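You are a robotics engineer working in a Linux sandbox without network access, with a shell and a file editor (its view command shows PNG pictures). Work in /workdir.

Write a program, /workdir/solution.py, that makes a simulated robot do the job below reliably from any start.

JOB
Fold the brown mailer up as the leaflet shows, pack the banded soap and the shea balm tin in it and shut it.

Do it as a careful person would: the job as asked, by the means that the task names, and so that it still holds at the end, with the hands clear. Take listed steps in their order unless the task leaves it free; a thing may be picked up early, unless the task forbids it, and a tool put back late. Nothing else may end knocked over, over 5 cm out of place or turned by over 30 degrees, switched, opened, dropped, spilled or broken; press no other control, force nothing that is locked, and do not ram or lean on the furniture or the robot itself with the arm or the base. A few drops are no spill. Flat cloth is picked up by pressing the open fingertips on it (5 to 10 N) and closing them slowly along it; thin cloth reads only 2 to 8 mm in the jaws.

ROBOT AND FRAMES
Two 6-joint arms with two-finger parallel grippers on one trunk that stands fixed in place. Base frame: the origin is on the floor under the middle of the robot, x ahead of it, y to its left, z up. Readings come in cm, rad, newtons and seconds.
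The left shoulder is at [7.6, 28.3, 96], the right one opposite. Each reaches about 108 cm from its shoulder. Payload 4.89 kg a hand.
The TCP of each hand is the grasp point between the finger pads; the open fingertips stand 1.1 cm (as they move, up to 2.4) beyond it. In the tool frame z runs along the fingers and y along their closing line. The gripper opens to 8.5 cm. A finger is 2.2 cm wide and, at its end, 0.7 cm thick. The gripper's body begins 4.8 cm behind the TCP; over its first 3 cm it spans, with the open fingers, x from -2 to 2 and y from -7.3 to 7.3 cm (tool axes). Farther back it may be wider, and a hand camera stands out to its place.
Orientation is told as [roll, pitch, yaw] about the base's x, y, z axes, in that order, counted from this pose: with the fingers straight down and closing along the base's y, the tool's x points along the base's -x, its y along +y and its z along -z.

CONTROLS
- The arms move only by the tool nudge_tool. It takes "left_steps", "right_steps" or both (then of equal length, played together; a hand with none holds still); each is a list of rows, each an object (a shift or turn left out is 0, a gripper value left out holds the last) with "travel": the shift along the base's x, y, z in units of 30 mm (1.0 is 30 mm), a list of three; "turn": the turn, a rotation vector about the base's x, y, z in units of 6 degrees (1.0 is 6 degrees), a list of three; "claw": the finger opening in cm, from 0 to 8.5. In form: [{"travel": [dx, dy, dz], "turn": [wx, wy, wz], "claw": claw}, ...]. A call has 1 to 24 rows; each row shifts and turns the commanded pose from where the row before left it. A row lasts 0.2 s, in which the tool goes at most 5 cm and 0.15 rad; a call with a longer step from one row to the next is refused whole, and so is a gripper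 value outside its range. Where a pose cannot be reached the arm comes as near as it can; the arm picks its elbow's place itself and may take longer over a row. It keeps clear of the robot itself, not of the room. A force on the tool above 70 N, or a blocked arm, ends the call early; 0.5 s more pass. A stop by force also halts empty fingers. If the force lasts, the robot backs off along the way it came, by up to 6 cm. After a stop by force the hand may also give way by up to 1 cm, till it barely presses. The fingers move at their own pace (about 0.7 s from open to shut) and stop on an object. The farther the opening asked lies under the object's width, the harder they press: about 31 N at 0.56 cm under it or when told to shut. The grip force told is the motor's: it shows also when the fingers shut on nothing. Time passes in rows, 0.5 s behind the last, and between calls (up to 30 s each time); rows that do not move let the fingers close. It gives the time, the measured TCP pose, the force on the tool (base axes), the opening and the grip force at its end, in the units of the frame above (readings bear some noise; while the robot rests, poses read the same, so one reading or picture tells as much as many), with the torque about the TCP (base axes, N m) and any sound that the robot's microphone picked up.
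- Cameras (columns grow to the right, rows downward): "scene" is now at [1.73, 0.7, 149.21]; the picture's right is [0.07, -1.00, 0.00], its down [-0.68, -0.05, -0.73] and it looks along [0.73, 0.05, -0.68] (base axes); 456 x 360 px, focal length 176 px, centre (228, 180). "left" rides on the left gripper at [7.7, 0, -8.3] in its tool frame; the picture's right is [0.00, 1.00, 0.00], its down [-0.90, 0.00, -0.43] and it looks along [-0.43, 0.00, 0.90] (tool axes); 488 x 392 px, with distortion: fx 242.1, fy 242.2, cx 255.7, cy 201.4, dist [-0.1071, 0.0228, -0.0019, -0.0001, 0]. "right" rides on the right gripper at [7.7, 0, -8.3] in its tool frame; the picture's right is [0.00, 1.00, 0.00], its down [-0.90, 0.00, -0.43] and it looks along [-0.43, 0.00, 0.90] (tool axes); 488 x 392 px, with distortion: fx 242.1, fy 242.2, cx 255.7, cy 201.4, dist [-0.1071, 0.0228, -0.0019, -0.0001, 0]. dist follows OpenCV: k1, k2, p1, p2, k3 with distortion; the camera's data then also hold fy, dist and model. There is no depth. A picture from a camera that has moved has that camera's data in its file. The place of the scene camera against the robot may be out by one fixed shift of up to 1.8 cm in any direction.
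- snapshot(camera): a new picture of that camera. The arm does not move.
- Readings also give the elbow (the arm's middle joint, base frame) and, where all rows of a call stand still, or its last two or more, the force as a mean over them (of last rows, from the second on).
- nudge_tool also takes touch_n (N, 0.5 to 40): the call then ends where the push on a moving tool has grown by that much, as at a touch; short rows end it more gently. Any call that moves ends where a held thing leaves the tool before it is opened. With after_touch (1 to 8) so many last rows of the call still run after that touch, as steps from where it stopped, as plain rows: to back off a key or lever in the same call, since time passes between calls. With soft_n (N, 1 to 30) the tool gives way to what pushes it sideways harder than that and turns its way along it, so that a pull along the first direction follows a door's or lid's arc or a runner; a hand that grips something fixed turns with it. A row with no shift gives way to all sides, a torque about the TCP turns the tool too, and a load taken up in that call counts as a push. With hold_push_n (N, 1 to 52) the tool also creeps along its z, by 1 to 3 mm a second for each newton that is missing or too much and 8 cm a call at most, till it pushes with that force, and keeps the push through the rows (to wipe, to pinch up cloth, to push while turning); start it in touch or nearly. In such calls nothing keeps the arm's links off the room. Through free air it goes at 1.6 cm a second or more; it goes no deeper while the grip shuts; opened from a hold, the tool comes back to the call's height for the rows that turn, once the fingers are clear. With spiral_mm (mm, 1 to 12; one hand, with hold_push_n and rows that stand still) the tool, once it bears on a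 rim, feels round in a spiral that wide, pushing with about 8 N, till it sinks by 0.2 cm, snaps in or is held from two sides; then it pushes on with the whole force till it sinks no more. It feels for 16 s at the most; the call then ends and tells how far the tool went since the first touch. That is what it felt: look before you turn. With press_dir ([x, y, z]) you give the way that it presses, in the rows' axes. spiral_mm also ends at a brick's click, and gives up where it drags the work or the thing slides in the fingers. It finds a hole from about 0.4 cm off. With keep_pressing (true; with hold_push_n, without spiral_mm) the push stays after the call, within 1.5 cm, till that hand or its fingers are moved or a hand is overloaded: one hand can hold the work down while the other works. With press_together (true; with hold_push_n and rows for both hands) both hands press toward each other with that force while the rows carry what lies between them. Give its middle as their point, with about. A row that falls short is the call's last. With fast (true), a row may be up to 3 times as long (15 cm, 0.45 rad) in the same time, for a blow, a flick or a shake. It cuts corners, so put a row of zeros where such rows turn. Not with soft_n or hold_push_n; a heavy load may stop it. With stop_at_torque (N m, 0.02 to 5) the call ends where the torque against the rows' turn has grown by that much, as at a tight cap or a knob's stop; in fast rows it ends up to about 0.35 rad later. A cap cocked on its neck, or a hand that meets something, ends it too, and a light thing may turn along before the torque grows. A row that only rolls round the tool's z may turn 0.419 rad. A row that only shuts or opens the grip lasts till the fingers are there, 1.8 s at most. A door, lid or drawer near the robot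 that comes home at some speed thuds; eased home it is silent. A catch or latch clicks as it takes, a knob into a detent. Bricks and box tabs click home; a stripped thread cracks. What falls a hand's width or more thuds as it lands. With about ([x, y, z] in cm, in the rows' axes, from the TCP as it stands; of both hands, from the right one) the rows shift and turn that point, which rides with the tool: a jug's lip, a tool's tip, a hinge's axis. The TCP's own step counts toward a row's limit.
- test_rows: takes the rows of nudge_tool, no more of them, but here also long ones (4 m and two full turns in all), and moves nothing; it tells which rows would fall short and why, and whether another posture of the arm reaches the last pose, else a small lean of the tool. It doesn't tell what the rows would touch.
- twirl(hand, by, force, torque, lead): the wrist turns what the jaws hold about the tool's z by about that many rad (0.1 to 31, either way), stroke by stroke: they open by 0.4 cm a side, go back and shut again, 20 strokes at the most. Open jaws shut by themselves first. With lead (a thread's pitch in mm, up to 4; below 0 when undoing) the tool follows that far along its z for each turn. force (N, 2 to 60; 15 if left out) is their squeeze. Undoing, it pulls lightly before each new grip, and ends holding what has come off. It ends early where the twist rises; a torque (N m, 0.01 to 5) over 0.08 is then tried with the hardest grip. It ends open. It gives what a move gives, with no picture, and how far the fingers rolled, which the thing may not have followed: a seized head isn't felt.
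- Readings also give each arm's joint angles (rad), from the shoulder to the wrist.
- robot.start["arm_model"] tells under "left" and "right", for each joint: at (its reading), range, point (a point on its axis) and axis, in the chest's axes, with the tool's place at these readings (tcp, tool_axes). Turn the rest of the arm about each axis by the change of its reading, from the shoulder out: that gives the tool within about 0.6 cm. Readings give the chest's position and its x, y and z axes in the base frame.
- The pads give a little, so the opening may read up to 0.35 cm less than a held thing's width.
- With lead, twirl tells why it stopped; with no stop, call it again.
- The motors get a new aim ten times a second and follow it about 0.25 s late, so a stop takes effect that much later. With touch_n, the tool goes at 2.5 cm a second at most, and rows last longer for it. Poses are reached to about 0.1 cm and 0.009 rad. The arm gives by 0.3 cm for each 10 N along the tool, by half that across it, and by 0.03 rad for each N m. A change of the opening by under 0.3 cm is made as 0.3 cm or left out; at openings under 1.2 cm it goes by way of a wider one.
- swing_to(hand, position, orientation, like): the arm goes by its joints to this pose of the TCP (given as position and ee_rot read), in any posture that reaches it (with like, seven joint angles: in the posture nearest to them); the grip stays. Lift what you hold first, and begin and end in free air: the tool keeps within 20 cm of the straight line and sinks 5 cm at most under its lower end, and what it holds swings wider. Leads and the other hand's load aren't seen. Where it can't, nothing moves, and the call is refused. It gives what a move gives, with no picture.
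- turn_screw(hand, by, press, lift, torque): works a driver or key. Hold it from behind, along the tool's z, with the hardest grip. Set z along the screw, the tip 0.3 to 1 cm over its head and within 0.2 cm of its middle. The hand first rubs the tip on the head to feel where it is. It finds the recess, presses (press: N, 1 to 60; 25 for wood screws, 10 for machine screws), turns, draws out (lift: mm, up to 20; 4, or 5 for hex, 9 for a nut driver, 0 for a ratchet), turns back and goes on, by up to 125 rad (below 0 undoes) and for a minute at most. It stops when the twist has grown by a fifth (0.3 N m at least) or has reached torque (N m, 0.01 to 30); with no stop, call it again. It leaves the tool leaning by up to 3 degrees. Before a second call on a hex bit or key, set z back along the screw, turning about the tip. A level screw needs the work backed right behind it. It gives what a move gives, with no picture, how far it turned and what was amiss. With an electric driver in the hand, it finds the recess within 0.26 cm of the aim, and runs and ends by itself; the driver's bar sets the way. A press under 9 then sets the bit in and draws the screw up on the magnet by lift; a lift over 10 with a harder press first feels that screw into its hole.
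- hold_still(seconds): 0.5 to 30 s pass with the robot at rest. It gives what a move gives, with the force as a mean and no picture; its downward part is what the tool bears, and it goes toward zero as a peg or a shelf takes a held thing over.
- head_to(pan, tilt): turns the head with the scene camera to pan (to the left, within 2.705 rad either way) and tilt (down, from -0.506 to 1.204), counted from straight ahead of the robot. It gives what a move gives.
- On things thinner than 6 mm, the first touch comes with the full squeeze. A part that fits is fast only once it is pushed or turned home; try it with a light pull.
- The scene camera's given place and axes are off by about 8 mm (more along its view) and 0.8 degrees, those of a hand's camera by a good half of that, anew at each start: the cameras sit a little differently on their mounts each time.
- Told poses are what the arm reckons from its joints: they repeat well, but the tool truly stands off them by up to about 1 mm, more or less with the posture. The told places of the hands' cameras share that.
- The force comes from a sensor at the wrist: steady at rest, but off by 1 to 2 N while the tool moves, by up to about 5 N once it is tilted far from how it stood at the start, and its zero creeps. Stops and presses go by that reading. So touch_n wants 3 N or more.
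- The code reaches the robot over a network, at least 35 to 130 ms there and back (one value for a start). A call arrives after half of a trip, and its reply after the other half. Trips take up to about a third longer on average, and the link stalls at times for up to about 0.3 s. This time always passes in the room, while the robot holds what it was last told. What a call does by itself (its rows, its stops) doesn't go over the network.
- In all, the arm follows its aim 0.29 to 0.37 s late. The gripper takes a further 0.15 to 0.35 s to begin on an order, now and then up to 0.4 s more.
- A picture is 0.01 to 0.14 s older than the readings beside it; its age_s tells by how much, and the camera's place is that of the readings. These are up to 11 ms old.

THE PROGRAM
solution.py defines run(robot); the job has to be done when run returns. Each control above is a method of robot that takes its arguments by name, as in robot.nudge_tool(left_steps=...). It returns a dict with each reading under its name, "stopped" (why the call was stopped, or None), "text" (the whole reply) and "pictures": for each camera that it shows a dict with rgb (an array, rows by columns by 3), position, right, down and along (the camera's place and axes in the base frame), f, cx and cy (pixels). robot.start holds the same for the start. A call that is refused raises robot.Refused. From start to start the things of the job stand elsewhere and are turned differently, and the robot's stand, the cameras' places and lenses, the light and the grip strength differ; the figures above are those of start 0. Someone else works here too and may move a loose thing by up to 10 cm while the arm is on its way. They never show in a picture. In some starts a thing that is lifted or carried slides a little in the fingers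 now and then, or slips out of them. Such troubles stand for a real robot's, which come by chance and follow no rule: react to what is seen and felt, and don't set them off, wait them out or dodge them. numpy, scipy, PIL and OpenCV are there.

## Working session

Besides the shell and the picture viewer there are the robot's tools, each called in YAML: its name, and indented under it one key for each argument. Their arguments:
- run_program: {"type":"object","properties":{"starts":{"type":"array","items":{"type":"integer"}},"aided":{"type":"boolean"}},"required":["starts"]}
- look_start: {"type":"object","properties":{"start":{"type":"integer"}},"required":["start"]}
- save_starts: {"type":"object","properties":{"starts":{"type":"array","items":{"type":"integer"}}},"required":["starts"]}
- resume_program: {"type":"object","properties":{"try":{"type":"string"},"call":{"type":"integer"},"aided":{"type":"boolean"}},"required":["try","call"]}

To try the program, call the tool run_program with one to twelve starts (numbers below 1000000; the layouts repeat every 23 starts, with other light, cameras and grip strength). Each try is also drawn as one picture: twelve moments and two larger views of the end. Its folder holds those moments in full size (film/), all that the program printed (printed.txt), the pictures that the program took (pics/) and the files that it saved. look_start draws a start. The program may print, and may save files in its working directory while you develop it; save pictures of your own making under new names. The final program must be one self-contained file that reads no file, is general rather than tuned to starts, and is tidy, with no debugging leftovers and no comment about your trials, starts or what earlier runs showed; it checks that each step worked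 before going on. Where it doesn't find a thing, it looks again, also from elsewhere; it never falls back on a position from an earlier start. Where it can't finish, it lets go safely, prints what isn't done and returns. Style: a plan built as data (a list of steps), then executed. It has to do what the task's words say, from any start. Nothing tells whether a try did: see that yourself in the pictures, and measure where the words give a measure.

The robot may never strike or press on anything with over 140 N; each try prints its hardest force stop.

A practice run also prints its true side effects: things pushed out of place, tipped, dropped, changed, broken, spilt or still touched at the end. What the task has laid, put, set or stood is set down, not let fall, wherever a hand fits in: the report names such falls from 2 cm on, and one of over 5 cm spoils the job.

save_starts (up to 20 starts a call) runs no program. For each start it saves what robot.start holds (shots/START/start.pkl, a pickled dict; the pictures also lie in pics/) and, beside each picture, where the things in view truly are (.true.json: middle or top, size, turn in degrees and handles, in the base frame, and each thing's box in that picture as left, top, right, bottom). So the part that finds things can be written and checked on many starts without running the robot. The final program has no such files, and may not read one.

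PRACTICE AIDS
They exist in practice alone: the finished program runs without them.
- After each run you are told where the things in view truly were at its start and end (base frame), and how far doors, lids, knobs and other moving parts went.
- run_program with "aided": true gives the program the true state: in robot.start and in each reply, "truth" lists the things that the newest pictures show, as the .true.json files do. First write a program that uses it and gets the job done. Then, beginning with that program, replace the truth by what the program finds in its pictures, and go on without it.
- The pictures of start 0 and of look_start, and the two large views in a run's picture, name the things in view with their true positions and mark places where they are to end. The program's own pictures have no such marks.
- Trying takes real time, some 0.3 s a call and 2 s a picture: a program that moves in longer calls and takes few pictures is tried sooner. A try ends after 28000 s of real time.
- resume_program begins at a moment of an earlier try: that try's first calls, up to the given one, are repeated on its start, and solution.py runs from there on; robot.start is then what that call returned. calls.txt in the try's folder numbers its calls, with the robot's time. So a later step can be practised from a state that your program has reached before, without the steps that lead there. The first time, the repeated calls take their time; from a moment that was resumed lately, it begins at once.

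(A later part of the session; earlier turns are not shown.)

```bash
cd /workdir && cat src/e_folds.py
```

```text
# ---------------------------------------------------------------- steps: holding the mailer

def require_pinched(job, side, layers):
    require(abs(job.width(side) - layers * CARD) < 0.12 + 0.08 * layers, "the fingers missed the card")


def press_on(job, side, point, axes, way_in):
    """Hold the mailer down at a point with the shut fingers."""
    contact = Pose(vec(*point) + (abs(axes[2]) @ (1.1, 0.7, 0)) * Z, axes)
    job.move(side, [contact.moved(*offset) for offset in way_in] + [contact.moved(0, 0, 0.5)])
    job.move(side, [contact.moved(0, 0, -1.3)], stride=0.5)
    require(job.push(side) > 5, "the fingers do not bear on the mailer")


def pinch(job, side, pose, way_in, layers):
    job.work_side(side, [pose.opened(4).moved(*offset) for offset in way_in])
    job.work_side(side, [pose] * 7)
    require_pinched(job, side, layers)
    job.work_side(side, [pose.moved(0, 0, -0.5)])
    job.holder = side


def hold_front_wall(job):
    pose = Pose(vec(4, -WALL_HINGE, 3.4), leaning(0, 45, 0))
    pinch(job, FAR, pose, [(0, -2.2, 7), (0, -1.8, 2.2), (0, -0.5, 0)], layers=1)
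    job.state["front"] = 90


def hold_side_wall(job, side):
    pose = Pose(vec(8.47, -0.8, 3.3), leaning(270, 22, 270))
    pinch(job, side, pose, [(6, -6, 9), (0, -2.5, 5.5), (0, 0, 0)], layers=3)


def let_go(job):
    side, job.holder = job.holder, None
    job.move(side, [job.here(side).moved(0, 0, 0.4)])
    job.set_claw(side, 4)
    pose = job.here(side).moved(0, 0, 3).backed(3.5)
    job.move(side, [pose, pose.moved(12 * side, -7, 2)])


def turn_mailer(job, yaws, depths):
    """Slide the held mailer round to another station."""
    goal = job.table @ station(job, yaws, depths)
    change = np.linalg.inv(job.frame) @ goal
    if abs(bearing(change[:, 0])) < 8:
        return
    grip, layers = job.here(job.holder), round(job.width(job.holder) / CARD)
    way = [grip.via(part_of(change, share)) for share in sweep(0, 1, 0.17)]
    job.move(job.holder, [pose.moved(0, 0, 0.5) for pose in way] + way[-1:])
    require_pinched(job, job.holder, layers)
    job.state.update(x=goal[0, 3], y=goal[1, 3], yaw=bearing(goal[:, 1]) - 90)


# ---------------------------------------------------------------- steps: folding

UPRIGHT = {"front": 90, "back": 90}


def confirm(job, side, folds, leeway, round_by=55, least_tilt=20):
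    """See that folds stand at these angles. The near camera also measures the mailer's place anew."""
    picture = job.look_at_mailer((3 * side, 1, 6), 38, 270 + round_by * side, side=side, least_tilt=least_tilt)
    state = {key: value for key, value in job.state.items() if side == NEAR or key not in MOUNT}
    state = fit_mailer(picture, {**state, **folds})
    require(Edges(picture, state, 3).agreement(state) > 0.4, "the mailer does not look as it should")
    job.state.update({key: state[key] for key in ("lid", *PLACE) if side == NEAR or key == "lid"})
    require(all(abs(seen_angle(picture, state, fold) - folds[fold]) <= leeway for fold in folds),
            "the fold does not stand as it should")
    job.state.update(folds, lid=state["lid"])


def press_on_base(job, way_in):
    """The far hand lies low, so that the lid can swing over it."""
    homeward = by_yaw(job, -60, -70)
    press_on(job, FAR, (2.5, -4, CARD), leaning(homeward, 65, homeward), way_in)


def behind(panel, point, axes, angles, gap=0):
    """Shut fingers that lie against the outer face of a panel, at a point of the flat blank."""
    fold = folding(panel, angles)
    x, y, z = -fold[:3, 2] @ axes
    bulk = max(1.1 * abs(x) + 0.7 * abs(y), 0.8 * abs(x) + 1.3 * abs(y) + 0.6 * z)
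    return Pose(apply(fold, vec(*point, -bulk - gap)), axes)


def raise_back_wall(job):
    """Tip the blank over the table's edge, pinch the wing that rises, and swing the wall up by it."""
    def fork(angle):
        twist = np.interp(angle, (0, 60), (0, by_yaw(job, 42, 16)))
        pose = Pose(vec(-11, 16.3, CARD / 2), pointing(heading(-twist), heading(camera_side - twist)))
        wing = np.interp(angle, (50, 150), (40, by_yaw(job, -15, -25)))
        return pose.backed(-1.5).via(folding(("wing", NEAR), {"back": angle, ("wing", NEAR): wing}))

    for camera_side in (270, 90):
        if job.arms.can_roll(job.near, [fork(angle).via(job.frame) for angle in sweep(0, 135, 10)]):
            break
    point, axes = vec(by_yaw(job, 7.3, 2.5), -10, CARD), leaning(-60, 50, -60)
    toe = Pose(point - 1.1 * axes[:, 0], axes)
    lever, wing_lever = job.on_table(apply(job.frame, vec(point, (-11, 16.3, 0))))[:, 1]
    jaws = fork(0).moved(0, 0, 3.2).opened(7.5)
    job.move_both({FAR: [toe.moved(3, 0, 9), toe.moved(0, 0, 2), toe.moved(0, 0, 0.6)],
                   NEAR: [jaws.moved(-6, 0, 9), jaws.moved(-6, 0, 2), jaws.moved(-5, 0, 0)]})
    job.move(FAR, [toe.moved(0, 0, 4.5 * lever / wing_lever - 0.3)], stride=0.25)
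    job.move(NEAR, [jaws], stride=1.5)
    job.move(NEAR, [jaws.opened(0)] * 7)
    job.move_both({FAR: [toe.moved(0, 0, 0.2), toe.moved(0, 0, 1.5)], NEAR: [fork(0)] * 2}, stride=0.5)
    require_pinched(job, NEAR, layers=1)
    press_on_base(job, [(0, 0, 1.2)])
    job.move(NEAR, [fork(angle) for angle in sweep(0, 135, 6.2)])
    job.move(NEAR, [fork(angle) for angle in sweep(135, 75, 6)])
    require_pinched(job, NEAR, layers=1)
    job.set_claw(NEAR, 4)
    job.move(NEAR, [job.here(NEAR).backed(7)])
    job.state["back"] = 62


def crease_back_wall(job):
    """Bend the back wall far over and keep it there, so that it springs back to upright."""
    def finger(angle):
        axes = leaning(140, np.interp(angle, (80, 150), (45, 15)), 140)
        return behind("back", (-4, 9.9), axes, {"back": angle})

    if job.push(FAR) < 10:
        press_on_base(job, [(2, -4, 3), (0, 0, 2)])
    job.move(NEAR, [finger(60).moved(*offset) for offset in ((-13, 2, 6), (-11, 4, 1), (0, 3, 0))])
    job.move(NEAR, [finger(angle) for angle in (*sweep(60, 140, 10), *sweep(145, 180, 5))])
    job.arms.wait(12)
    job.move(NEAR, [finger(angle) for angle in sweep(177, 80, 12.2)] + [finger(80).moved(-12, 3, 5)])
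    lifted_off = job.here(FAR).moved(0, 0, 3)
    job.move_both({FAR: [lifted_off, lifted_off.moved(by_yaw(job, 7, 12), by_yaw(job, -8, -3), 3)],
                   NEAR: [Pose(vec(-19, 7, 12), leaning(165, 35, 165)), Pose(vec(-22, -2, 16), leaning(200, 30, 200))]})
    job.state.update({"lid": -8, ("wing", NEAR): 8, ("back ear", NEAR): -44, ("back ear", FAR): -44})
    confirm(job, NEAR, {"back": 96}, leeway=9)


def raise_front_wall(job):
    """Scoop the front wall up from under the table's edge, and bend it well past upright."""
    def finger(angle):
        axes = leaning(homeward, np.interp(angle, (30, 140), (60, 35)), homeward)
        return behind("front", (u, -9.45), axes, {"front": angle})

    u, homeward = by_yaw(job, 5, 2.5), by_yaw(job, -70, -57)
    press_on(job, NEAR, (u - 5.5, 2.4, CARD), leaning(210, 32, 250), [(-10, -4, 12), (0, 0, 9)])
    job.move(FAR, [finger(0).moved(*offset) for offset in ((2, -3.6, 4), (2, -3.5, -1.2), (0, 0, -1.2))])
    job.move(FAR, [finger(angle) for angle in (*sweep(0, 150, 10), *[150] * 6)])
    job.move(FAR, [finger(angle) for angle in sweep(145, 55, 15)] + [finger(55).moved(5, -4, 7)])
    lifted_off = job.here(NEAR).moved(0, 0, 9)
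    job.move(NEAR, [lifted_off, lifted_off.moved(-8, -5, 4)])
    confirm(job, NEAR, {"front": 72, "back": 93}, leeway=18)


def fold_ears(job, side):
    """Sweep each ear in far past square and keep it there, so that it stays square."""
    for ear, end, lean, start in (("front ear", -1, (-15, 0), -10), ("back ear", 1, (5, -25), -48)):
        def finger(angle, gap=0):
            axes = leaning(np.interp(angle, (0, 90), lean), 45, 270)
            return behind((ear, FAR), (12.1, 6.6 * end), axes, {**UPRIGHT, (ear, FAR): angle}, gap)

        way_in = [finger(start, 2).moved(*offset) for offset in ((6, -1, 5), (4.5, 0.5, 2), (0, 0, 0))]
        job.work_side(side, way_in + [finger(angle) for angle in sweep(start, 160, 14)])
        job.arms.wait(5)
        job.work_side(side, [finger(angle) for angle in (140, 115, 90, 60)] + [finger(60).moved(5, 0, 3)])
    confirm(job, side, {("front ear", side): 90, ("back ear", side): 90, "back": 88}, leeway=30, round_by=85)


def roll_side(job, side):
    """Stand the outer wall up and roll the inner wall over the ears."""
    def jaws(u, z, tilt, claw=4.6):
        """Open fingers, placed by the tip of the outer one."""
        tip = vec(u, 0, z) + claw / 2 * vec(-cos(tilt), 0, sin(tilt))
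        return Pose(tip, leaning(0, tilt, 270), claw)

    def lifting(angle):
        return jaws(SIDE_HINGE + 9 * cos(angle), 9 * sin(angle), 50)

    seated = job.here(-side)
    tipped = seated.moved(0, 0, 0.5).via(turn(Y, -7 * side, vec(-SIDE_HINGE * side, 0, 0)))
    job.move_both({side: [jaws(24, z, 50).via(mirror(side)) for z in (9, 0.9)], -side: [seated, tipped]})
    job.work_side(side, [jaws(17.8, 0.9, 50)], stride=1.5)
    job.move(-side, [seated], stride=0.4)
    job.work_side(side, [lifting(angle) for angle in sweep(10, 98, 8)])
    job.work_side(side, [lifting(angle) for angle in sweep(90, 45, 15)] + [jaws(21, 9.5, 50), jaws(23, 3, 50)])
    job.work_side(side, [jaws(16, 3, 50), jaws(12, 4.8, 50)], stride=1)
    job.work_side(side, [jaws(9, 4.8, 50)], stride=0.6)
    job.work_side(side, [jaws(9, 4.8, tilt) for tilt in sweep(43, 0, 7.2)])
    job.work_side(side, [jaws(9, 3.8, 0, 3.5)] * 2 + [jaws(9, z, 0, 3.1) for z in (2.8, 2.2, 1.6, 1.1)])
    job.work_side(side, [jaws(9, 1.2, 0, 2.4)] * 2)
    job.work_side(side, [jaws(9, 1.3, 0, 1.7)] * 2)
    job.work_side(side, [jaws(8.62, 1.3, 0, 0.3)])
    require_pinched(job, side, layers=3)
    job.set_claw(side, 3)
    job.work_side(side, [jaws(9.9, 7.3, 0, 3)])


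def lock_side(job, side):
    """Press on the rolled wall, harder if need be, until its tab clicks into the base."""
    def finger(z):
        return Pose(vec(8.2, 0, z), leaning(0, 0, 270))

    locked = sum(("inner", other) in job.state for other in SIDES)
    job.work_side(side, [finger(7.3)] * 5)
    for depth in (5.4, 5.0, 4.7):
        job.work_side(side, [finger(z) for z in (*sweep(6.6, depth, 0.3), depth, depth, 7.3)])
        if job.arms.clicks > locked:
            break
    job.work_side(side, [finger(9), finger(11).moved(6, -5, 0)])
    require(job.arms.clicks > locked, "the tab did not click home")
    job.state.update({(part, side): 90 for part in ("outer", "top", "inner")}, back=89.5)


def fold_wing(job, side):
    """Stroke a wing in with one finger, then squeeze it onto the lid between both.

    The finger works low down, where it has little leverage on the lid's own hinge."""
    axes = pointing(heading(220), heading(-50))

    def jaws(out, up, claw=4):
        """Open fingers, placed by where the front one meets the wing, counted from its hinge."""
        tip = vec(WING_HINGE + 0.7 + out, 13.3, CARD / 2 + up - claw / 2)
        return Pose(tip, axes, claw).via(folding("lid", job.state))

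    job.work_side(side, [jaws(11, 8), jaws(10, 2), jaws(8, -2.5), jaws(3.5, -2.5)])
    job.work_side(side, [jaws(3.5 * cos(angle), 3.5 * sin(angle) - 0.7) for angle in sweep(0, 90, 15)]
                  + [jaws(out, 2.8) for out in sweep(-0.7, -2.8, 0.71)])
    job.work_side(side, [jaws(-2.8, claw - CARD / 2, claw) for claw in (3, 2.3, 1.8, 1.3, 1.3)])
    job.arms.wait(4)
    job.work_side(side, [jaws(out, 2.8) for out in (*[-2.8] * 4, -1.5, 0, 3, 6, 9)] + [jaws(11, 10)])
    confirm(job, side, {("wing", side): 93}, leeway=25, round_by=35)


def fold_tuck(job):
    """Pinch the tuck flap and bend it forward while the lid gives way backward."""
    def grip(lid, tuck):
        pose = Pose(vec(-4, TUCK_HINGE + 2, CARD / 2), pointing(-Y, -X))
        return pose.via(folding("tuck", {**UPRIGHT, "lid": lid, "tuck": tuck}))

    lid = job.state["lid"]
    jaws = grip(lid, 0).opened(6)
    job.move(NEAR, [jaws.backed(6).moved(-14, -4, 0), jaws.backed(6), jaws])
    job.move(NEAR, [grip(lid, 0)] * 6)
    require_pinched(job, NEAR, layers=1)
    job.move(NEAR, [grip(lid + share * (-52 - lid), share * 108) for share in sweep(0, 1, 0.07)])
    job.arms.wait(4)
    job.move(NEAR, [grip(-25 - 27 * share, 62 + 46 * share) for share in sweep(1, 0, 0.2)])
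    jaws = grip(-25, 62).opened(4)
    job.move(NEAR, [jaws] * 4 + [jaws.backed(7)])
    confirm(job, NEAR, {"lid": -25, "tuck": 60}, leeway=20)


def shut_lid(job):
    """Push the lid over with one finger, squeeze the tuck flap in with the other, and press."""
    def jaws(lid, claw, tilt):
        """Open fingers, placed by where the rear one bears on the lid."""
        rear = apply(folding("lid", {**UPRIGHT, "lid": lid}), vec(0, TUCK_HINGE - 3.3, 0))
        return Pose(rear - claw / 2 * vec(0, cos(tilt), sin(tilt)), leaning(270, tilt, 180), claw)

    def corner(lid, tuck):
        return jaws(lid, 6.6 * cos(tuck / 2) + 0.25, lid + tuck / 2 - 90)

    start = jaws(min(job.state["lid"], 0), 8.5, -15)
    job.move(NEAR, [jaws(-25, 8.5, 0).moved(-3, -2, 12)])
    press_on(job, FAR, (8.9, -1, 6.1), leaning(0, 35, 270), [(10, -8, 9), (3, -2, 5)])
    job.move(NEAR, [start.moved(0, 3, 8), start.moved(0, 2.5, 0)])
    job.move(NEAR, [start] + [jaws(lid, 8.5, -15) for lid in sweep(0, 54, 5)])
    job.move(NEAR, [jaws(54, claw, -15) for claw in np.repeat(sweep(8.1, 5.9, 0.45), 3)])
    job.move(NEAR, [corner(lid, tuck) for lid, tuck in np.linspace((54, 62), (51, 115), 22)])
    require(job.width(NEAR) < 4.4, "the tuck flap did not bend")
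    job.move(NEAR, [corner(lid, 115) for lid in sweep(53, 68, 3)])
    job.move(NEAR, [jaws(*stage) for stage in np.linspace((69, 3.8, 30), (76, 6, 10), 10)])
    job.move(NEAR, [jaws(lid, 6, 10) for lid in sweep(78, 93, 2)])
    job.arms.wait(10)
    job.move(NEAR, [jaws(lid, 6, 10) for lid in sweep(90, 75, 3)] + [jaws(75, 6, 10).moved(-4, 0, 9)])
    lifted_off = job.here(FAR).moved(0, 0, 5)
    job.move(FAR, [lifted_off, lifted_off.moved(10, -8, 6)])
    confirm(job, NEAR, {"lid": 90, "tuck": 90}, leeway=4, round_by=75, least_tilt=40)
```

```bash
cd /workdir && cat dev/mock.py dev/dry.py dev/dryall.sh dev/hook.py dev/build.py
```

```text
import sys, os, json, pickle, importlib.util
import numpy as np
sys.path.insert(0, '/workdir/dev')
import kin, geo
from scipy.spatial.transform import Rotation as Rot
DOWN = np.diag([-1.0, 1, -1])
def tip_length(w): return np.sqrt(5.7 ** 2 - (w / 2 - 0.6) ** 2) - 3.28
def hand_points(w):
    t = tip_length(w); P = []
    for sx in (-1, 1):
        for sy in (-1, 1):
            P += [(sx * 1.1, sy * (w / 2 + 0.7), t), (sx * 0.8, sy * (w / 2 + 1.3), t - 0.6), (sx * 1.35, sy * (w / 2 + 3.1), t - 5.0), (sx * 1.35, sy * 6.3, -7.5),
                  (7.7 + 1.5, sy * 2.2, -8.3 + sx * 1.3 - 1)]
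    return np.array(P)
class Refused(Exception): pass
class Mock:
    dry = True; Refused = Refused
    def __init__(s, i):
        s.start = pickle.load(open(f'/workdir/shots/{i}/start.pkl', 'rb')); T = {}
        for c in ('scene', 'left', 'right'):
            for t in json.load(open(f'/workdir/shots/{i}/pics/000_{c}.true.json'))['things']: T[t['name']] = t
        if os.environ.get('CANON', '1') == '1':
            g = T.setdefault('gift tray', dict(name='gift tray', centre=[53, 56.6, 75.4], yaw=-45)); e = np.exp(1j * np.radians(g['yaw'])); c = complex(*g['centre'][:2]) + (38.5 - 9j) * e
            T = {k: v for k, v in T.items() if not k.startswith('brown mailer ')}
            T['brown mailer'].update(centre=[c.real, c.imag, 74.1], yaw=g['yaw'] - 30)
        g = T.get('gift tray', dict(centre=[53, 56.6, 75.4], yaw=-45)); a = np.radians(g['yaw']); s.tn = np.array([-np.sin(a), np.cos(a), 0]); s.tc = s.tn @ g['centre'] - 18
        s.start['truth'] = list(T.values()); s.o = dict(s.start); s.tag = ''; s.n = 0; s.i = i; s.trace = []; s.ang = {}; s.bot = None
        s.p = {h: np.array(s.o[h + '_position']) for h in ('left', 'right')}; s.R = {h: Rot.from_euler('xyz', s.o[h + '_ee_rot']).as_matrix() @ DOWN for h in s.p}; s.w = {h: 8.5 for h in s.p}
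    def above(s, P):
        d = np.c_[P[:, 2] - 74, s.tc - P @ s.tn]; return np.linalg.norm(np.maximum(d, 0), axis=1) + np.minimum(d.max(1), 0)
    def reply(s):
        for h in s.p:
            s.o[h + '_position'] = list(s.p[h]); s.o[h + '_ee_rot'] = list(Rot.from_matrix(s.R[h] @ DOWN).as_euler('xyz')); s.o[h + '_gripper_width'] = s.w[h]
        s.o['text'] = ''; s.n += 1; return dict(s.o)
    def nudge_tool(s, left_steps=None, right_steps=None, **k):
        rows = dict(left=left_steps, right=right_steps); bad = {}; hit = {}
        def note(key, v, lim, extra=''):
            if v < lim and (key not in bad or v < bad[key][0]): bad[key] = (v, extra)
        n = len(left_steps or right_steps); assert n <= 24
        for i in range(n):
            C = {}
            for h in s.p:
                if rows[h]:
                    r = rows[h][i]; d = np.array(r.get('travel', [0, 0, 0])) * 3; w = np.radians(np.array(r.get('turn', [0, 0, 0])) * 6.)
                    assert np.linalg.norm(d) <= 5 and np.linalg.norm(w) <= 0.15, (d, w)
                    s.p[h] = s.p[h] + d; s.R[h] = Rot.from_rotvec(w).as_matrix() @ s.R[h]; s.w[h] = r.get('claw', s.w[h])
                c = C[h] = kin.chain(h, s.p[h], s.R[h])
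                if rows[h] and any(np.abs(r.get('travel', [0])).max() + np.abs(r.get('turn', [0])).max() > 1e-6 or 'claw' in r for r in rows[h]):
                    note(h + ' slack', c['slack'], 0.4); note(h + ' q6', np.degrees(3.05 - abs(c['q6'])), 4 if 'pick' in s.tag or 'carry' in s.tag else 10); note(h + ' sing', c['sing'], 18); note(h + ' fold', 81.7 - c['slack'], 19.6); note(h + ' self', kin.selfgap(h, c)[0], 6); note(h + ' q4', 273 - np.degrees(c['q4']), 8); note(h + ' axis', np.hypot(*(c['caps']['w3'][0] - (6, 42 if h == 'left' else -42, 0))[:2]), 22)
                    if s.bot and s.bot.holder != h:
                        M = s.bot.M
                        for key, v in geo.touches(M.T @ (s.p[h] - s.bot.o), M.T @ s.R[h], s.w[h], s.ang).items():
                            if key[0] != 'pad' or not s.tag: hit.setdefault((h[0], *key), i)
                    z = s.above(s.p[h] + hand_points(s.w[h]) @ s.R[h].T)
                    z = z.reshape(4, 5).min(0); note(h + ' low', min(z[2:]) - min(z[0], 0), 0.6, int(np.argmin(z[2:])))
                    for nm in ('w1', 'w2', 'w3', 'body'):
                        a, b, r = c['caps'][nm]; note(h + ' wrist low', s.above(np.linspace(a, b, 5)).min() - r, 3.5 if nm != 'body' else 0.3, nm)
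            s.more(C, note); g = kin.gap(C['left'], C['right']); note('gap', g[0], 2.2, g[1:])
            for h in C:
                for nm, (a, b, r) in C[h]['caps'].items():
                    if nm in ('fore', 'w1', 'w2', 'w3', 'cam'): P = np.linspace(a - 1.5 * kin.unit(b - a), b, 5); note(h + ' plate', np.linalg.norm(np.maximum(P[:, ::2] - (15, 80), 0), axis=1).min() - r, 2, nm)
        s.trace.append((s.tag, {h: (s.p[h].copy(), s.R[h].copy(), s.w[h]) for h in s.p}))
        if bad: print(f'start {s.i} #{s.n + 1} {s.tag}:', '; '.join(f'{k} {v[0]:.1f} {v[1]}' for k, v in bad.items()))
        if hit and not s.tag.endswith('!'): print(f'   #{s.n + 1} {s.tag} ({n} rows) touches:', ' '.join(f'{k[0]}.{k[1]}/{k[2]}@{v}' for k, v in hit.items()))
        s.o['clock'] += 0.2 * n + 0.7
        return s.reply()
    def snapshot(s, camera): return {k: v for k, v in s.reply().items() if k in ('pictures', 'text', 'stopped')}
    def hold_still(s, seconds): return s.reply()
    def head_to(s, pan, tilt): return s.reply()
if __name__ == '__main__':
    os.chdir('/tmp')
    for i in sys.argv[1:]:
        spec = importlib.util.spec_from_file_location('sol', '/workdir/solution.py'); m = importlib.util.module_from_spec(spec); spec.loader.exec_module(m)
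        r = Mock(int(i)); m.run(r); print('dry', i, 'done', r.n, 'calls %.0f s' % r.o['clock'])
"""dry run of solution.py with faked vision: checks reach, roll, arm gap, table/tray/leaflet clearance"""
import sys, os, importlib.util
os.environ['CANON'] = '0'
sys.path.insert(0, '/workdir/dev')
from mock import *
TRAY = {15: ([49.5, 60.1, 75.4], -45), 21: ([62.5, 27.5, 75.4], -90)}
def dry(i):
    spec = importlib.util.spec_from_file_location('sol', '/workdir/solution.py'); m = importlib.util.module_from_spec(spec); spec.loader.exec_module(m)
    r = Mock(i); T = {t['name']: t for t in r.start.pop('truth')}; r.o.pop('truth')
    c, y = TRAY.get(i) or (T['gift tray']['centre'], T['gift tray']['yaw'])
    tb = m.shift(*c[:2], 74) @ m.turn(m.Z, y) @ m.shift(0, -19.4, 0); inv = np.linalg.inv(tb); r.tn = tb[:3, 1]; r.tc = r.tn @ tb[:3, 3]
    def boxd(P, lo, hi):
        d = np.maximum(np.array(lo) - P, P - np.array(hi)); return np.linalg.norm(np.maximum(d, 0), axis=-1) + np.minimum(d.max(-1), 0)
    def things(P):
        Q = m.apply(inv, P); L = m.apply(m.turn(m.X, 35, m.vec(0, 42, 0)), Q)
        return np.minimum(boxd(Q, (-9.7, 5, -9), (9.7, 33.8, 2.8)), boxd(L, (27, 42, -2), (66, 44, 33)))
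    table = r.above; r.above = lambda P: np.minimum(table(P), things(P))
    true = {id(m.BLANK): T['brown mailer'], id(m.BAND): T['banded soap'], id(m.LABEL): T['shea balm tin']}
    m.search = lambda p, look, *a: m.Find(0.9, m.vec(*true[id(look)]['centre'][:2], 74), true[id(look)]['yaw'] * (look is not m.LABEL))
    m.fit_roughly = m.fit_finely = lambda p, s, *a: dict(s)
    class Pic:
        def __init__(s, shot): s.shot = None
        def at(s, P, st): return np.where((things(P) < 0)[..., None], [0.3, 0.3, -1], 0)
    class Ed:
        def __init__(s, *a): pass
        def agreement(s, *a): return 1
    m.Picture = Pic; m.Edges = Ed; m.seen_angle = lambda p, st, f: st[f]
    m.brightening = lambda p, g, st: (lambda u: -np.sign(u - 40) * (r.job.state['handedness']) * ((abs(u - 76) < .6) | (abs(u - 10.5) < .6)))(m.apply(inv, g)[:, 0, 0])
    m.find_table_edge = lambda p, st, sh: tb @ m.shift(m.apply(inv, m.placing(st)[:3, 3])[0], 0, 0)
    b = T['brown mailer']
    m.bare_room = lambda p, g, st: np.min([things(g), m.distance_to(g, m.apply(m.shift(*b['centre']) @ m.turn(m.Z, b['yaw']), np.vstack([m.OUTLINE, m.OUTLINE / 2]))), m.distance_to(g, m.vec(T['banded soap']['centre'], T['shea balm tin']['centre'])) - 3.5, 76 - m.apply(inv, g)[..., 0]], 0) - 0.7
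    def require(c, msg):
        if not c and any(w in msg for w in ('free spot', 'no view', 'slide into', 'is blocked', 'in the way')): raise m.Trouble(msg)
    m.require = require
    feel = m.feel_table; m.feel_table = lambda j, s: (feel(j, s), 74)[1]
    carry = m.carry; mv = m.Arms.move; m.Arms.move = lambda s, *a, **k: mv(s, *a, **k) or 'touch_n' in k
    def cs(j, item, way):
        goal, a = way[-1], way[0]; t = true[id(item.look)]; Q = goal.axes @ a.axes.T; t['centre'] = goal.tcp + Q @ (t['centre'] - a.tcp); t['yaw'] += m.bearing(Q[:, 0])
        if V: print('   ', item.name, 'tilt %.0f' % np.degrees(np.arccos(min(1, -a.axes[2, 2]))), 'w', goal.claw, 'to', m.apply(inv, t['centre'])[:2].round(0))
        return carry(j, item, way)
    m.carry = cs
    def more(C, note):
        j = r.job
        if not j.state or j.table is None: return
        M = np.vstack([m.apply(j.frame @ m.folding(n, j.state), m.RIMS[n][0][::4]) for n in ('lid', 'tuck', 'back', ('wing', 1), ('wing', -1))])
        I = m.vec(T['banded soap']['centre'], T['shea balm tin']['centre'])
        for h in C:
            for nm in ('fore', 'w1', 'w2', 'w3', 'camhead'):
                a, b, rad = C[h]['caps'][nm]; P = np.linspace(a, b, 6)
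                if not any(w in r.tag for w in ('back_wall', 'tuck', 'shut')): note(h + ' mailer', np.linalg.norm(P[:, None] - M, axis=2).min() - rad, 1.0, nm)
            if not any(w in r.tag for w in ('pick', 'carry', 'shut')):
                P = r.p[h] + hand_points(r.w[h]) @ r.R[h].T; note(h + ' item', np.maximum(m.span(P[:, None] - I) - (4.1, 2.3), P[:, 2:] - 76).min(), 1.0)
    r.more = more
    nxt = m.next_push
    def np_(j):
        p = nxt(j)
        if p: F = j.frame @ m.turn(m.Z, np.degrees(p.angle), m.vec(p.pivot.real, p.pivot.imag, 0)); b['centre'] = F[:3, 3]; b['yaw'] = m.bearing(F[:, 1]) - 90
        if V: print('    push', p and p.length, m.apply(inv, m.vec(*b['centre']))[:2].round(1), round(b['yaw'] - y))
        return p
    m.next_push = np_
    m.run(r); print('dry', i, r.job.near, r.n, 'calls %.0f s' % r.o['clock'], 'shoulders', *m.apply(np.linalg.inv(r.job.table @ r.job.work), m.vec(*r.job.arms.shoulders.values()))[:, :2].round())
V = os.environ.get('V'); os.chdir('/tmp')
for i in sys.argv[1:]: dry(int(i))
#!/bin/bash
cd /workdir; python3 dev/build.py; L=${@:-$(seq 0 22)}
for i in $L; do echo $i; done | OMP_NUM_THREADS=1 xargs -P 2 -I{} sh -c 'python3 dev/dry.py {} > /tmp/dry{}.txt 2>&1'
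for i in $L; do grep -v "tilt 0 w\|wrist low [1-9]\|fold 19\|fold 18.[6-9]" /tmp/dry$i.txt | tail -20 | tr -s ' ' | sed 's/the shea balm //; s/the banded //; s/<attempt:[0-9]*//; s/^start [0-9]* //' | tr '\n' '|'; echo; done


# ---- dev hook
import sys, pickle, time, json, base64
LOG = open('log.txt', 'w')
def log(*a): print(*a, file=LOG); LOG.flush()
SHORT = {'front wall':'F','back wall':'B','lid':'L','tuck flap':'T','left outer wall':'lo','left wall top':'lt','left inner wall':'li','right outer wall':'ro','right wall top':'rt','right inner wall':'ri','left front ear':'lfe','right front ear':'rfe','left back ear':'lbe','right back ear':'rbe','left lid wing':'lw','right lid wing':'rw'}
class Spy:
    def __init__(s, r, n): s.r = r; s.start = r.start; s.Refused = r.Refused; s.n = n; s.shown = {}; s.job = None; s.was = {}; s.shots = []
    def __getattr__(s, name):
        def call(**k):
            f = sys._getframe(1); who = []
            while f:
                if f.f_code.co_name not in ('<lambda>', 'move', 'move_both', 'work_side', 'snap', 'wait', 'set_claw', 'look_at_mailer', 'look_at_table'): who.append(f'{f.f_code.co_name}:{f.f_lineno}')
                f = f.f_back
            if getattr(s.r, 'dry', 0) is True: s.r.tag = who[0] + '<' + who[1]; s.r.job = s.job
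            o = getattr(s.r, name)(**k); s.n += 1; j = s.job; t = f"#{s.n} {who[0][:6]}{who[0][who[0].index(':'):]}"
            if not j or not j.state: return o
            inv = np.linalg.inv(j.frame); T = {x['name']: x for x in o.get('truth', [])}
            if name == 'snapshot': t += ' snap'; s.shots.append(dict(n=s.n, who=who[:3], state=dict(j.state), truth=T, shot=o['pictures'][k['camera']], near=k['camera'] == j.near))
            else:
                for side, h in j.hands.items():
                    moving = any(np.abs(r['travel'] + r['turn']).max() > 1e-6 or 'claw' in r for r in k.get(h + '_steps', [])); F = inv[:3, :3] @ o[h + '_force']; w = o[h + '_gripper_width']
                    if moving:
                        R = Rotation.from_euler('xyz', o[h + '_ee_rot']).as_matrix() @ HAND_DOWN
                        t += ' %s(%.1f %.1f %.1f)' % ('NF'[side > 0], *apply(inv, o[h + '_position'] + finger_overhang(w) * R[:, 2])) + (f' w{w:.2f}' if w > 0.02 else '')
                    if np.linalg.norm(F) > 3.5: t += ' %s[%.0f %.0f %.0f]' % ('nf'[side > 0], *F)
            if 'brown mailer' in T:
                m = T['brown mailer']; d = vec(*apply(inv, vec(*m['centre']))[:2], (m['yaw'] - j.state['yaw'] + 180) % 360 - 180, m['tilt'])
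                if (abs(d - s.was.get('m', 0)) > (0.15, 0.15, 1.1, 1.1)).any(): t += ' OFF(%.1f %.1f y%.0f t%d)' % tuple(d); s.was['m'] = d
            for n in ('banded soap', 'shea balm tin'):
                if n in T and np.linalg.norm(vec(*T[n]['centre']) - s.was.get(n, 0)) > 0.35:
                    s.was[n] = T[n]['centre']; t += ' %s(%.1f %.1f %.1f y%d t%d)' % (n.split()[-1], *apply(inv, vec(*T[n]['centre'])), (T[n]['yaw'] - j.state['yaw']) % 180, T[n]['tilt'])
            for n, v in SHORT.items():
                if 'brown mailer ' + n in T:
                    a = T['brown mailer ' + n]['now']
                    if abs(a - s.shown.get(v, 0)) > 1.4: t += f' {v}={a:.0f}'; s.shown[v] = a
            extra = [l for l in o['text'].split('\n') if l and name != 'snapshot' and not l.startswith(('clock', 'left_', 'right_', 'chest', 'head', 'left joints', 'right joints', 'stops so far'))]
            log(t, *['touch' if 'as much as was' in e else 'LEFT-TOOL' if 'left the tool' in e else e[:150] for e in extra])
            return o
        return call
def run(robot):
    t0 = time.time(); first, n, saved = pickle.loads(base64.b64decode(RESUME)) if RESUME else (0, 0, None)
    spy = Spy(robot, n)
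    if saved:
        spy.start = {**saved.pop('start'), **robot.start}; aim = saved.pop('aim')
        first = [s.name for s in PLAN].index(first)
    job = spy.job = Job(spy)
    if saved:
        job.__dict__.update(saved); job.items = {k: Find(*v) for k, v in job.items.items()}; job.arms.aim = {h: Pose(*p) for h, p in aim.items()}
    marks = {}; globals()['print'] = lambda *a, **k: (__import__('builtins').print(*a, **k), k or log('PRINT', *a))
    try:
        for index, step in list(enumerate(PLAN))[first:]:
            d = {k: v for k, v in job.__dict__.items() if k not in ('robot', 'arms')}
            d.update(items={k: tuple(v) for k, v in job.items.items()}, aim={h: tuple(p) for h, p in job.arms.aim.items()},
                     start={k: v for k, v in {**spy.start, **job.arms.reply}.items() if k not in ('pictures', 'truth')})
            marks[index] = pickle.dumps((step.name, spy.n, d)); log(f'== {index} {step.name} (call {spy.n})')
            if index == STOP: break
            if not attempt(job, step): log('FAILED'); break
            if step.action is survey: log('z %.2f' % job.state['z'], 'work', job.work[:2, 3].round(1), round(bearing(job.work[:, 0])), 'span', job.free_span, 'near', job.near)
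        else: log('DONE')
    finally:
        if getattr(robot, 'dry', 0) is not True: pickle.dump(marks, open('marks.pkl', 'wb')); pickle.dump(spy.shots, open('shots.pkl', 'wb'))
        log('end', ' '.join(f'{k}={v:.0f}' for k, v in spy.shown.items()), 'real %.0f s' % (time.time() - t0))
"""build.py [final] | [stop=N] [from=RUN:STEP] [extra=file]"""
import sys, glob, pickle, base64
a = dict(x.split('=') if '=' in x else (x, 1) for x in sys.argv[1:])
s = ''.join(open(f).read() for f in sorted(glob.glob('/workdir/src/*.py')))
if 'final' not in a:
    r = ''
    if 'from' in a:
        d, i = a['from'].split(':'); m = pickle.load(open(f'/workdir/runs/{d}/marks.pkl', 'rb'))[int(i)]; r = base64.b64encode(m).decode(); print('resume', d, pickle.loads(m)[:2])
    s += open('/workdir/dev/hook.py').read() + f"STOP = {a.get('stop', -1)}\nRESUME = {r!r}\n" + (open(a['extra']).read() if 'extra' in a else '')
open('/workdir/solution.py', 'w').write(s)
```

```bash
cd /workdir && cat dev/sum.py dev/seg.sh dev/sh.py dev/ed.py dev/split.py dev/t7.py; ls runs | tail -30
```

```text
"""condensed view of runs: sum.py RUNPREFIX"""
import sys, glob, re
for d in sorted(glob.glob(f'/workdir/runs/{sys.argv[1]}*')):
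    L = open(d + '/log.txt').read().split('\n'); A = {}; o = []; step = -1; off = ''
    show = {5: 'B', 6: 'B L', 7: 'F', 10: 'B lfe lbe rfe rbe', 16: 'lfe lbe rfe rbe', 19: 'lw rw', 23: 'lw rw L', 24: 'L T', 29: 'L T'}
    for l in L:
        if l.startswith(('==', 'DONE', 'FAILED')):
            if step in show: o.append(f'{step}:' + ','.join(f'{k}{A[k]}' for k in show[step].split() if k in A))
            if l.startswith('=='): step = int(l.split()[1])
            else: o.append(l + f'@{step}')
        elif l.startswith('PRINT'): o.append('"' + l[6:] + '"')
        elif l.startswith('end'): o.append(l[l.index('real'):])
        else: A.update(re.findall(r' (\w+)=(-?\d+)', l))
    print(d.split('/')[-1], *o)
#!/bin/bash
# seg.sh RUN FROM TO
awk -v a=$2 -v b=$3 '/^==/{s=$2} s>=a && s<=b' /workdir/runs/$1/log.txt | grep -v "snap$" | sed -E 's/ [a-z_:]+:?[0-9]?:([0-9]+) / L\1 /' | cut -c1-170
import sys, glob, pickle
for f in sorted(glob.glob('/workdir/src/*.py')): exec(open(f).read())
from PIL import Image, ImageDraw
np.set_printoptions(precision=2,suppress=True,linewidth=200)
def shots(run=''):
    return pickle.load(open(sorted(glob.glob(f'/workdir/runs/{run}*'))[-1 if not run or '_' not in run else 0]+'/shots.pkl','rb'))
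def overlay(p,state,s=2):
    im=cv2.resize(np.ascontiguousarray(p.shot['rgb']),None,fx=s,fy=s,interpolation=cv2.INTER_CUBIC); e=Edges(p,state,3); q=e.project(e.points,state); ok=e.found&(abs(e.misses(state))<2.5)
    for a,v,f in zip(q,e.visible,ok):
        if v: cv2.circle(im,tuple(int(t) for t in np.round((a+.5)*s-.5)),1,(0,255,0) if f else (255,0,0),-1)
    return im[::-1,::-1]
def sheet(ims,cols=3,scale=1,names=None):
    ims=[Image.fromarray(np.ascontiguousarray(i)).convert('RGB') for i in ims]; w,h=[int(x*scale) for x in ims[0].size]; cols=min(cols,len(ims))
    W=Image.new('RGB',(w*cols,h*((len(ims)+cols-1)//cols)))
    for j,im in enumerate(ims):
        im=im.resize((w,h),Image.LANCZOS)
        if names: ImageDraw.Draw(im).text((4,h-14),str(names[j]),fill=(255,255,0))
        W.paste(im,(w*(j%cols),h*(j//cols)))
    W.save('/workdir/v/a.png')
def sub(path, *pairs):
    path='/workdir/'+path; s=open(path).read()
    for a,b in pairs:
        if isinstance(a,tuple):
            assert s.count(a[0])==1,(a,s.count(a[0])); i=s.index(a[0]); j=s.index(a[1],i) if a[1] else len(s); s=s[:i]+b+s[j:]
        else:
            assert s.count(a)==1,(a,s.count(a)); s=s.replace(a,b)
    open(path,'w').write(s)

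_mv = Job.move
def _split(job, side, way, **k):
    if sys._getframe(1).f_code.co_name == 'shut_lid' and len(way) == 13:
        for p in [way[0], way[0].moved(0, -1.4, 0)] + way[1:]: _mv(job, side, [p], **k)
        raise SystemExit
    else: return _mv(job, side, way, **k)
Job.move = _split
"""replay confirm/refind on saved shots"""
__name__='x'
exec(open('/workdir/dev/t6.py').read())
for r in sys.argv[1:]:
    for s in shots(r):
        w=[x.split(':')[0] for x in s['who']]; T=s['truth']; st=s['state']; side=NEAR if s['near'] else FAR
        if w[1] not in ('confirm','refind_mailer') or 'brown mailer' not in T: continue
        folds={'crease_back_wall':{'back':96},'raise_front_wall':{'front':72,'back':93},'fold_ears':{('front ear',side):90,('back ear',side):90,'back':88},'fold_wing':{('wing',side):93},'fold_tuck':{'lid':-25,'tuck':60},'shut_lid':{'lid':90,'tuck':90}}.get(w[2],{})
        p=Picture(s['shot']); st={k:v for k,v in st.items() if side==NEAR or k not in MOUNT}; b=fit_mailer(p,{**st,**folds})
        def tr(f):
            n=NAMES.get(f) or ('left ' if f[1]*st['handedness']<0 else 'right ')+f[0].replace('wing','lid wing'); return T.get('brown mailer '+n,{}).get('now',999)
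        print(r[:3],s['n'],w[2][:12],'NF'[side>0],off(b,T),'agr %.2f'%Edges(p,b,3).agreement(b),'L %.0f/%.0f'%(b['lid'],tr('lid')),*['%d/%.0f'%(seen_angle(p,b,f),tr(f)) for f in folds])
042_start0
042_start12
042_start15
042_start16
042_start21
042_start22
042_start7
042_start9
043_start8
044_start8
045_start12
045_start21
045_start23
045_start4
045_start7
045_start9
046_start21
047_start12
047_start13
047_start16
047_start21
047_start4
047_start7
048_start7
049_start7
050_start12
050_start13
050_start16
050_start21
050_start4
```

```bash
cd /workdir && cp -r src bak/src_050 && dev/seg.sh 050_start21 4 7; echo; dev/seg.sh 050_start21 29 29
```

```text
== 4 slide the mailer to the table's edge (call 42)
#43 L693 N(-0.1 2.5 36.4)
#45 L1100 N(9.6 2.4 -0.0) n[3 2 5] OFF(-5.5 -1.3 y8 t0)
#46 L1100 N(2.8 -1.3 5.9) OFF(-12.9 -1.9 y20 t0)
#47 L693 N(-0.0 2.5 36.4)
#49 L1100 N(-13.2 -0.8 0.0) n[-1 3 5] OFF(1.9 -3.2 y-15 t0)
#50 L1100 N(-11.8 -5.7 5.8) OFF(3.7 -5.2 y-26 t0)
#51 L693 N(-0.0 2.5 36.4)
#53 L1100 N(16.3 1.7 -0.0) n[-1 -5 8] OFF(0.4 4.0 y-15 t0)
#54 L1100 N(16.9 3.7 5.8) OFF(0.3 4.9 y-19 t0)
#55 L693 N(-0.0 2.5 36.5)
#57 L1100 N(6.3 5.7 0.0) n[3 0 5] OFF(-7.9 -0.7 y-2 t0)
#58 L1100 N(2.5 6.0 5.8) OFF(-11.6 -1.0 y-4 t0)
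#59 L693 N(0.0 2.6 36.4)
#61 L1100 N(-10.3 5.9 0.0) n[-1 -1 3] OFF(4.1 -0.4 y1 t0) stopped in row 24 (right hand): the force on the tool passed its limit at 70 N (the readings are from after the 
PRINT slide the mailer to the table's edge: stopped in row 24 (right hand): the force on the tool passed its limit at 70 N (the readings are from after the stop); the com
#62 L1431 N(-10.2 5.9 0.0) w1.96 OFF(4.2 -0.7 y-1 t0)
#63 L1433 N(-10.3 5.8 11.0) w2.00
#64 L693 N(12.5 34.1 16.8)
#66 L693 N(2.0 38.8 16.8)
#68 L693 N(-0.0 2.5 36.4)
#70 L1100 N(9.1 -5.9 -0.0) n[2 -1 3] OFF(-4.4 1.8 y7 t0)
#71 L1100 N(9.3 -6.3 5.9)
#72 L693 N(-0.1 2.6 36.5)
#74 L1100 N(-13.1 6.3 2.7) OFF(1.4 -0.1 y-0 t0)
#75 L1100 N(-13.1 6.3 5.8)
#76 L693 N(-0.1 2.6 36.3)
== 5 raise the back wall (call 77)
#78 L1207 N(-14.9 16.3 13.6) w7.52 F(5.2 -9.3 10.1) OFF(0.1 0.1 y-1 t0)
#79 L1207 N(-14.0 16.3 4.6) w7.52 F(2.2 -9.3 1.7)
#80 L1209 F(2.2 -9.3 -0.1) OFF(-0.4 -0.6 y1 t25)
#81 L1210 N(-8.9 16.3 4.6) w7.52 F=-2 B=-2
#82 L1211 N(-8.9 16.2 4.6) w0.44 f[-2 -1 4] OFF(-0.1 -0.5 y1 t19) F=-5 B=-6 L=-5 rw=48
#83 L1212 N(-8.9 16.3 1.3) w0.32 F(2.2 -9.3 2.6) OFF(0.3 -0.5 y-2 t0) F=-1 B=1 L=1 rw=39
#84 L1116 F(2.5 -3.9 1.8)
#85 L1117 F(2.5 -4.0 1.3) f[-0 -1 27]
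#86 L1215 N(-9.2 -1.5 9.1) w0.32 n[5 -7 14] f[-2 0 27] F=1 B=122 L=7 rw=-12
#87 L1215 N(-9.1 -2.4 8.4) w0.32 n[4 -7 13] f[-2 0 27] B=132 L=-1 rw=-18
#88 L1216 N(-9.3 7.2 10.8) w0.32 n[-4 -1 -4] f[-1 1 28] OFF(0.3 -0.4 y-2 t2) B=70 L=-2 rw=24
#89 L1218 N(-9.4 7.2 10.9) w4.00 f[-1 1 27] OFF(0.3 -0.4 y-2 t0) L=0 rw=4
#90 L1219 N(-15.3 5.5 14.3) w4.00 f[-1 1 28] B=63
== 6 crease the back wall (call 90)
#91 L1231 N(-16.3 9.5 10.6) f[-1 2 27]
#92 L1231 N(-3.8 11.8 3.7) f[-1 1 27]
#93 L1232 N(-3.8 0.4 1.8) n[-1 -2 30] f[-1 3 26] B=160 L=-19 T=-3 lbe=-75 rbe=-75
#94 L1233 n[-1 -2 29] f[-2 2 26] lbe=-78 rbe=-78
#95 L1234 N(-15.8 10.2 9.7) f[-0 1 28] B=97 L=-8 lbe=-45 rbe=-45
#96 L1236 N(-21.8 -2.1 16.2) F(14.5 -6.9 6.0)
#97 L693 N(-11.2 -1.2 31.3) T=-1
== 7 raise the front wall (call 98)
#99 L1116 N(-2.9 2.4 1.5) OFF(0.0 0.1 y0 t0) B=95
#100 L1117 N(-2.9 2.3 0.7) n[-1 -2 30]
#101 L1250 n[-1 -2 30] F(2.5 -9.5 -2.2)
#102 L1251 n[-1 -1 29] F(2.5 -1.8 3.0) f[-0 -7 6] F=142 lfe=-17 rfe=-17
#103 L1252 n[-2 -1 30] F(7.4 -12.7 9.8) F=76 lfe=-3 rfe=-3
#104 L1254 N(-10.9 -2.7 12.7)
#105 L693 N(-11.5 -0.9 31.1)

== 29 shut the lid (call 233)
#234 L1367 N(-3.0 1.9 23.9) w8.48
#235 L1116 F(8.8 -1.0 7.0)
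#236 L1117 F(8.9 -1.0 5.1) OFF(-0.6 0.0 y0 t0) soap(3.2 0.3 1.3 y91 t0) tin(-3.7 0.3 1.2 y161 t0)
PRINT shut the lid: the fingers do not bear on the mailer
#237 L1431 F(8.8 -1.0 5.2) w2.00 OFF(-1.4 0.1 y1 t0) soap(2.4 0.3 1.3 y91 t0) tin(-4.5 0.4 1.2 y162 t0)
#238 L1433 F(12.3 -1.1 15.1) w2.00
#239 L693 N(0.3 2.3 31.5)
#241 L1367 N(-3.0 1.9 24.0) w8.52 OFF(-0.1 0.1 y0 t0)
#242 L1116 F(8.9 -1.0 7.0)
#243 L1117 F(8.8 -1.0 5.9) f[1 -1 14]
#244 L1369 N(0.0 6.4 13.2) w8.52 f[1 -1 14]
#245 L1370 N(0.0 -4.1 11.4) w8.56 n[-0 2 4] OFF(-0.7 -4.6 y0 t0) soap(3.2 -4.2 1.3 y90 t0) tin(-3.8 -4.2 1.2 y161 t0) B=91 L=4 T=63
#246 L1371 N(0.0 -2.8 11.1) w6.80 n[-1 2 3] OFF(-0.6 -6.1 y0 t0) soap(3.3 -5.6 1.3 y90 t0) tin(-3.7 -5.5 1.2 y161 t0) L=-12 T=76
#247 L1372 N(0.0 -1.8 10.3) w6.16 n[1 -1 6] L=-2 T=95
PRINT shut the lid: the tuck flap did not bend
#248 L1431 n[-3 -0 6] F(8.9 -1.0 5.1) w2.04 lt=90 li=89
#249 L1433 n[-2 -0 6] F(12.3 -1.1 15.0) w2.00
#250 L1431 N(-0.1 -2.0 11.0) w8.16 T=90
#251 L1433 N(0.0 -4.0 21.4) w8.16 T=61
#252 L693 N(0.4 2.2 31.7)
#254 L1367 N(-3.0 1.9 23.9) w8.52 OFF(-0.1 0.3 y-1 t0)
#255 L1116 F(8.9 -1.1 7.0)
#256 L1117 F(8.9 -1.1 5.2) OFF(-0.6 0.4 y0 t0) soap(3.3 0.9 1.3 y91 t0) tin(-3.7 0.9 1.2 y161 t0)
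PRINT shut the lid: the fingers do not bear on the mailer
#257 L1431 F(8.8 -1.1 5.2) w2.00 OFF(-1.4 0.4 y1 t0) soap(2.6 0.9 1.3 y91 t0) tin(-4.4 1.1 1.2 y162 t0)
#258 L1433 F(12.3 -1.1 15.1) w2.00
FAILED
end F=90 B=91 L=-2 rw=94 T=61 lbe=89 rbe=90 lfe=91 rfe=89 lo=90 lt=90 ro=89 rt=93 ri=86 li=89 lw=92 real 1380 s
```

```bash
cd /workdir && dev/seg.sh 050_start16 29 29; echo; dev/seg.sh 050_start12 5 7
```

```text
== 29 shut the lid (call 205)
#206 L1367 N(-3.0 2.0 23.9) w8.48
#207 L1116 F(8.9 -1.0 7.0)
#208 L1117 F(9.0 -0.9 5.9) f[1 -4 13]
#209 L1369 N(0.0 6.5 13.1) w8.48 f[0 -3 13]
#210 L1370 N(0.0 -4.1 11.2) w8.51 f[1 -2 13] L=49
#211 L1371 N(0.0 -2.8 10.9) w5.92 f[0 -2 13] OFF(-0.0 -0.1 y1 t0)
#212 L1372 N(-0.0 -1.7 9.8) w3.84 n[1 -4 3] f[-0 -1 12] T=115
#213 L1374 N(0.0 -2.5 7.7) w3.92 n[1 -4 4] f[-0 -1 12] L=64
#214 L1375 N(0.0 -4.0 7.2) w5.89 f[0 -2 12] L=72 T=102
#215 L1376 N(0.0 -4.3 5.4) w6.16 f[0 -2 12] L=90 T=90
#216 L1377 f[0 -1 12]
#217 L1378 N(-4.0 -4.0 16.3) w6.11 f[1 -1 12]
#218 L1380 F(18.8 -9.0 16.2)
#219 L693 N(-11.7 -13.2 26.7)
DONE
end F=90 B=90 L=90 ro=90 lw=97 T=90 lbe=91 rbe=89 lfe=89 rfe=89 lo=90 rt=90 lt=93 li=86 ri=90 rw=93 real 1216 s

== 5 raise the back wall (call 46)
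#47 L1207 N(-15.0 16.4 13.6) w7.48 F(5.3 -9.5 10.1) OFF(-0.1 -0.1 y1 t0)
#48 L1207 N(-14.0 16.3 4.6) w7.48 F(2.3 -9.4 1.7)
#49 L1209 F(2.2 -9.4 -0.0) f[1 -3 3] OFF(-0.6 -0.7 y3 t27)
#50 L1210 N(-9.1 16.4 4.6) w7.48 f[-1 -3 2] OFF(-0.3 -0.7 y4 t26) F=-2 B=-3 L=-2
#51 L1211 N(-9.0 16.3 4.6) w0.36 f[0 -6 6] OFF(-0.3 -0.7 y3 t20) B=-6 L=-9 rw=49
#52 L1212 N(-9.0 16.4 1.4) w0.28 F(2.3 -9.5 2.5) OFF(0.3 -0.6 y-0 t0) F=-1 B=0 L=0 rw=39
#53 L1116 F(2.6 -4.0 1.7)
#54 L1117 F(2.7 -4.1 1.2) f[4 -3 23] the left forearm leant on something, up to 12 N
#55 L1215 N(-9.3 -2.0 8.9) w1.00 n[4 -3 29] f[1 -4 23] F=1 B=98 L=56 rw=-15 the left forearm leant on something, up to 11 N
#56 L1216 N(-9.4 7.5 11.2) w0.32 n[0 8 10] f[2 -5 24] B=62 L=15 rw=23
#57 L1218 N(-9.5 7.5 11.2) w4.00 f[2 -5 24] B=55 L=23 rw=6
#58 L1219 N(-15.7 5.1 13.5) w4.00 f[3 -5 24] B=45 rw=3
== 6 crease the back wall (call 58)
#59 L1231 N(-16.6 9.9 10.2) f[1 -4 23]
#60 L1231 N(-4.1 12.2 3.6) f[2 -4 24] the left forearm leant on something, up to 9 N
#61 L1232 N(-4.1 0.9 1.8) n[1 0 28] f[2 -2 23] B=156 L=-13 lbe=-55 rbe=-55 the left forearm leant on something, up to 12 N
#62 L1233 n[1 0 25] f[3 -3 23] B=160 L=-20 lbe=-76 rbe=-76 the left forearm leant on something, up to 9 N
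#63 L1234 N(-16.1 10.6 9.7) f[2 -1 22] B=97 L=-1 lbe=-43 rbe=-43 the left forearm leant on something, up to 23 N
#64 L1236 N(-21.9 -1.8 16.1) F(14.6 -7.0 5.9) the left forearm leant on something, up to 19 N
#65 L693 N(-10.7 -2.6 31.3)
== 7 raise the front wall (call 66)
#67 L1116 N(-3.0 2.4 1.5) OFF(1.6 6.1 y8 t0) B=90 L=2 rbe=-34 rw=1
#68 L1117 N(-3.0 2.5 0.6) n[1 -2 29]
#69 L1250 n[2 -2 28] F(2.6 -9.5 -2.3) T=13
#70 L1251 n[1 -2 29] F(2.6 -1.8 2.7)
#71 L1252 n[1 -1 29] F(7.6 -12.8 9.7)
#72 L1254 N(-11.0 -2.6 12.7)
#73 L693 N(-11.0 -2.6 31.1) lbe=-38
PRINT raise the front wall: the mailer does not look as it should
#75 L1431 F(7.6 -12.8 9.7) w2.00
#76 L1433 F(10.3 -16.9 18.3) w2.00
#77 L1116 N(-3.0 2.5 1.4)
#78 L1117 N(-3.0 2.5 0.6) n[2 -2 28]
#79 L1250 n[2 -3 27] F(2.6 -9.5 -2.2)
#80 L1251 n[1 -2 27] F(2.6 -1.7 2.7)
#81 L1252 n[1 -2 27] F(7.6 -12.8 9.8)
#82 L1254 N(-11.0 -2.5 12.7)
#83 L693 N(-10.9 -2.4 31.1)
PRINT raise the front wall: the mailer does not look as it should
#85 L1431 F(7.6 -12.7 9.7) w2.00
#86 L1433 F(10.2 -16.8 18.3) w2.00
FAILED
end F=1 B=90 L=2 rw=1 lbe=-38 rbe=-34 T=13 real 450 s
```

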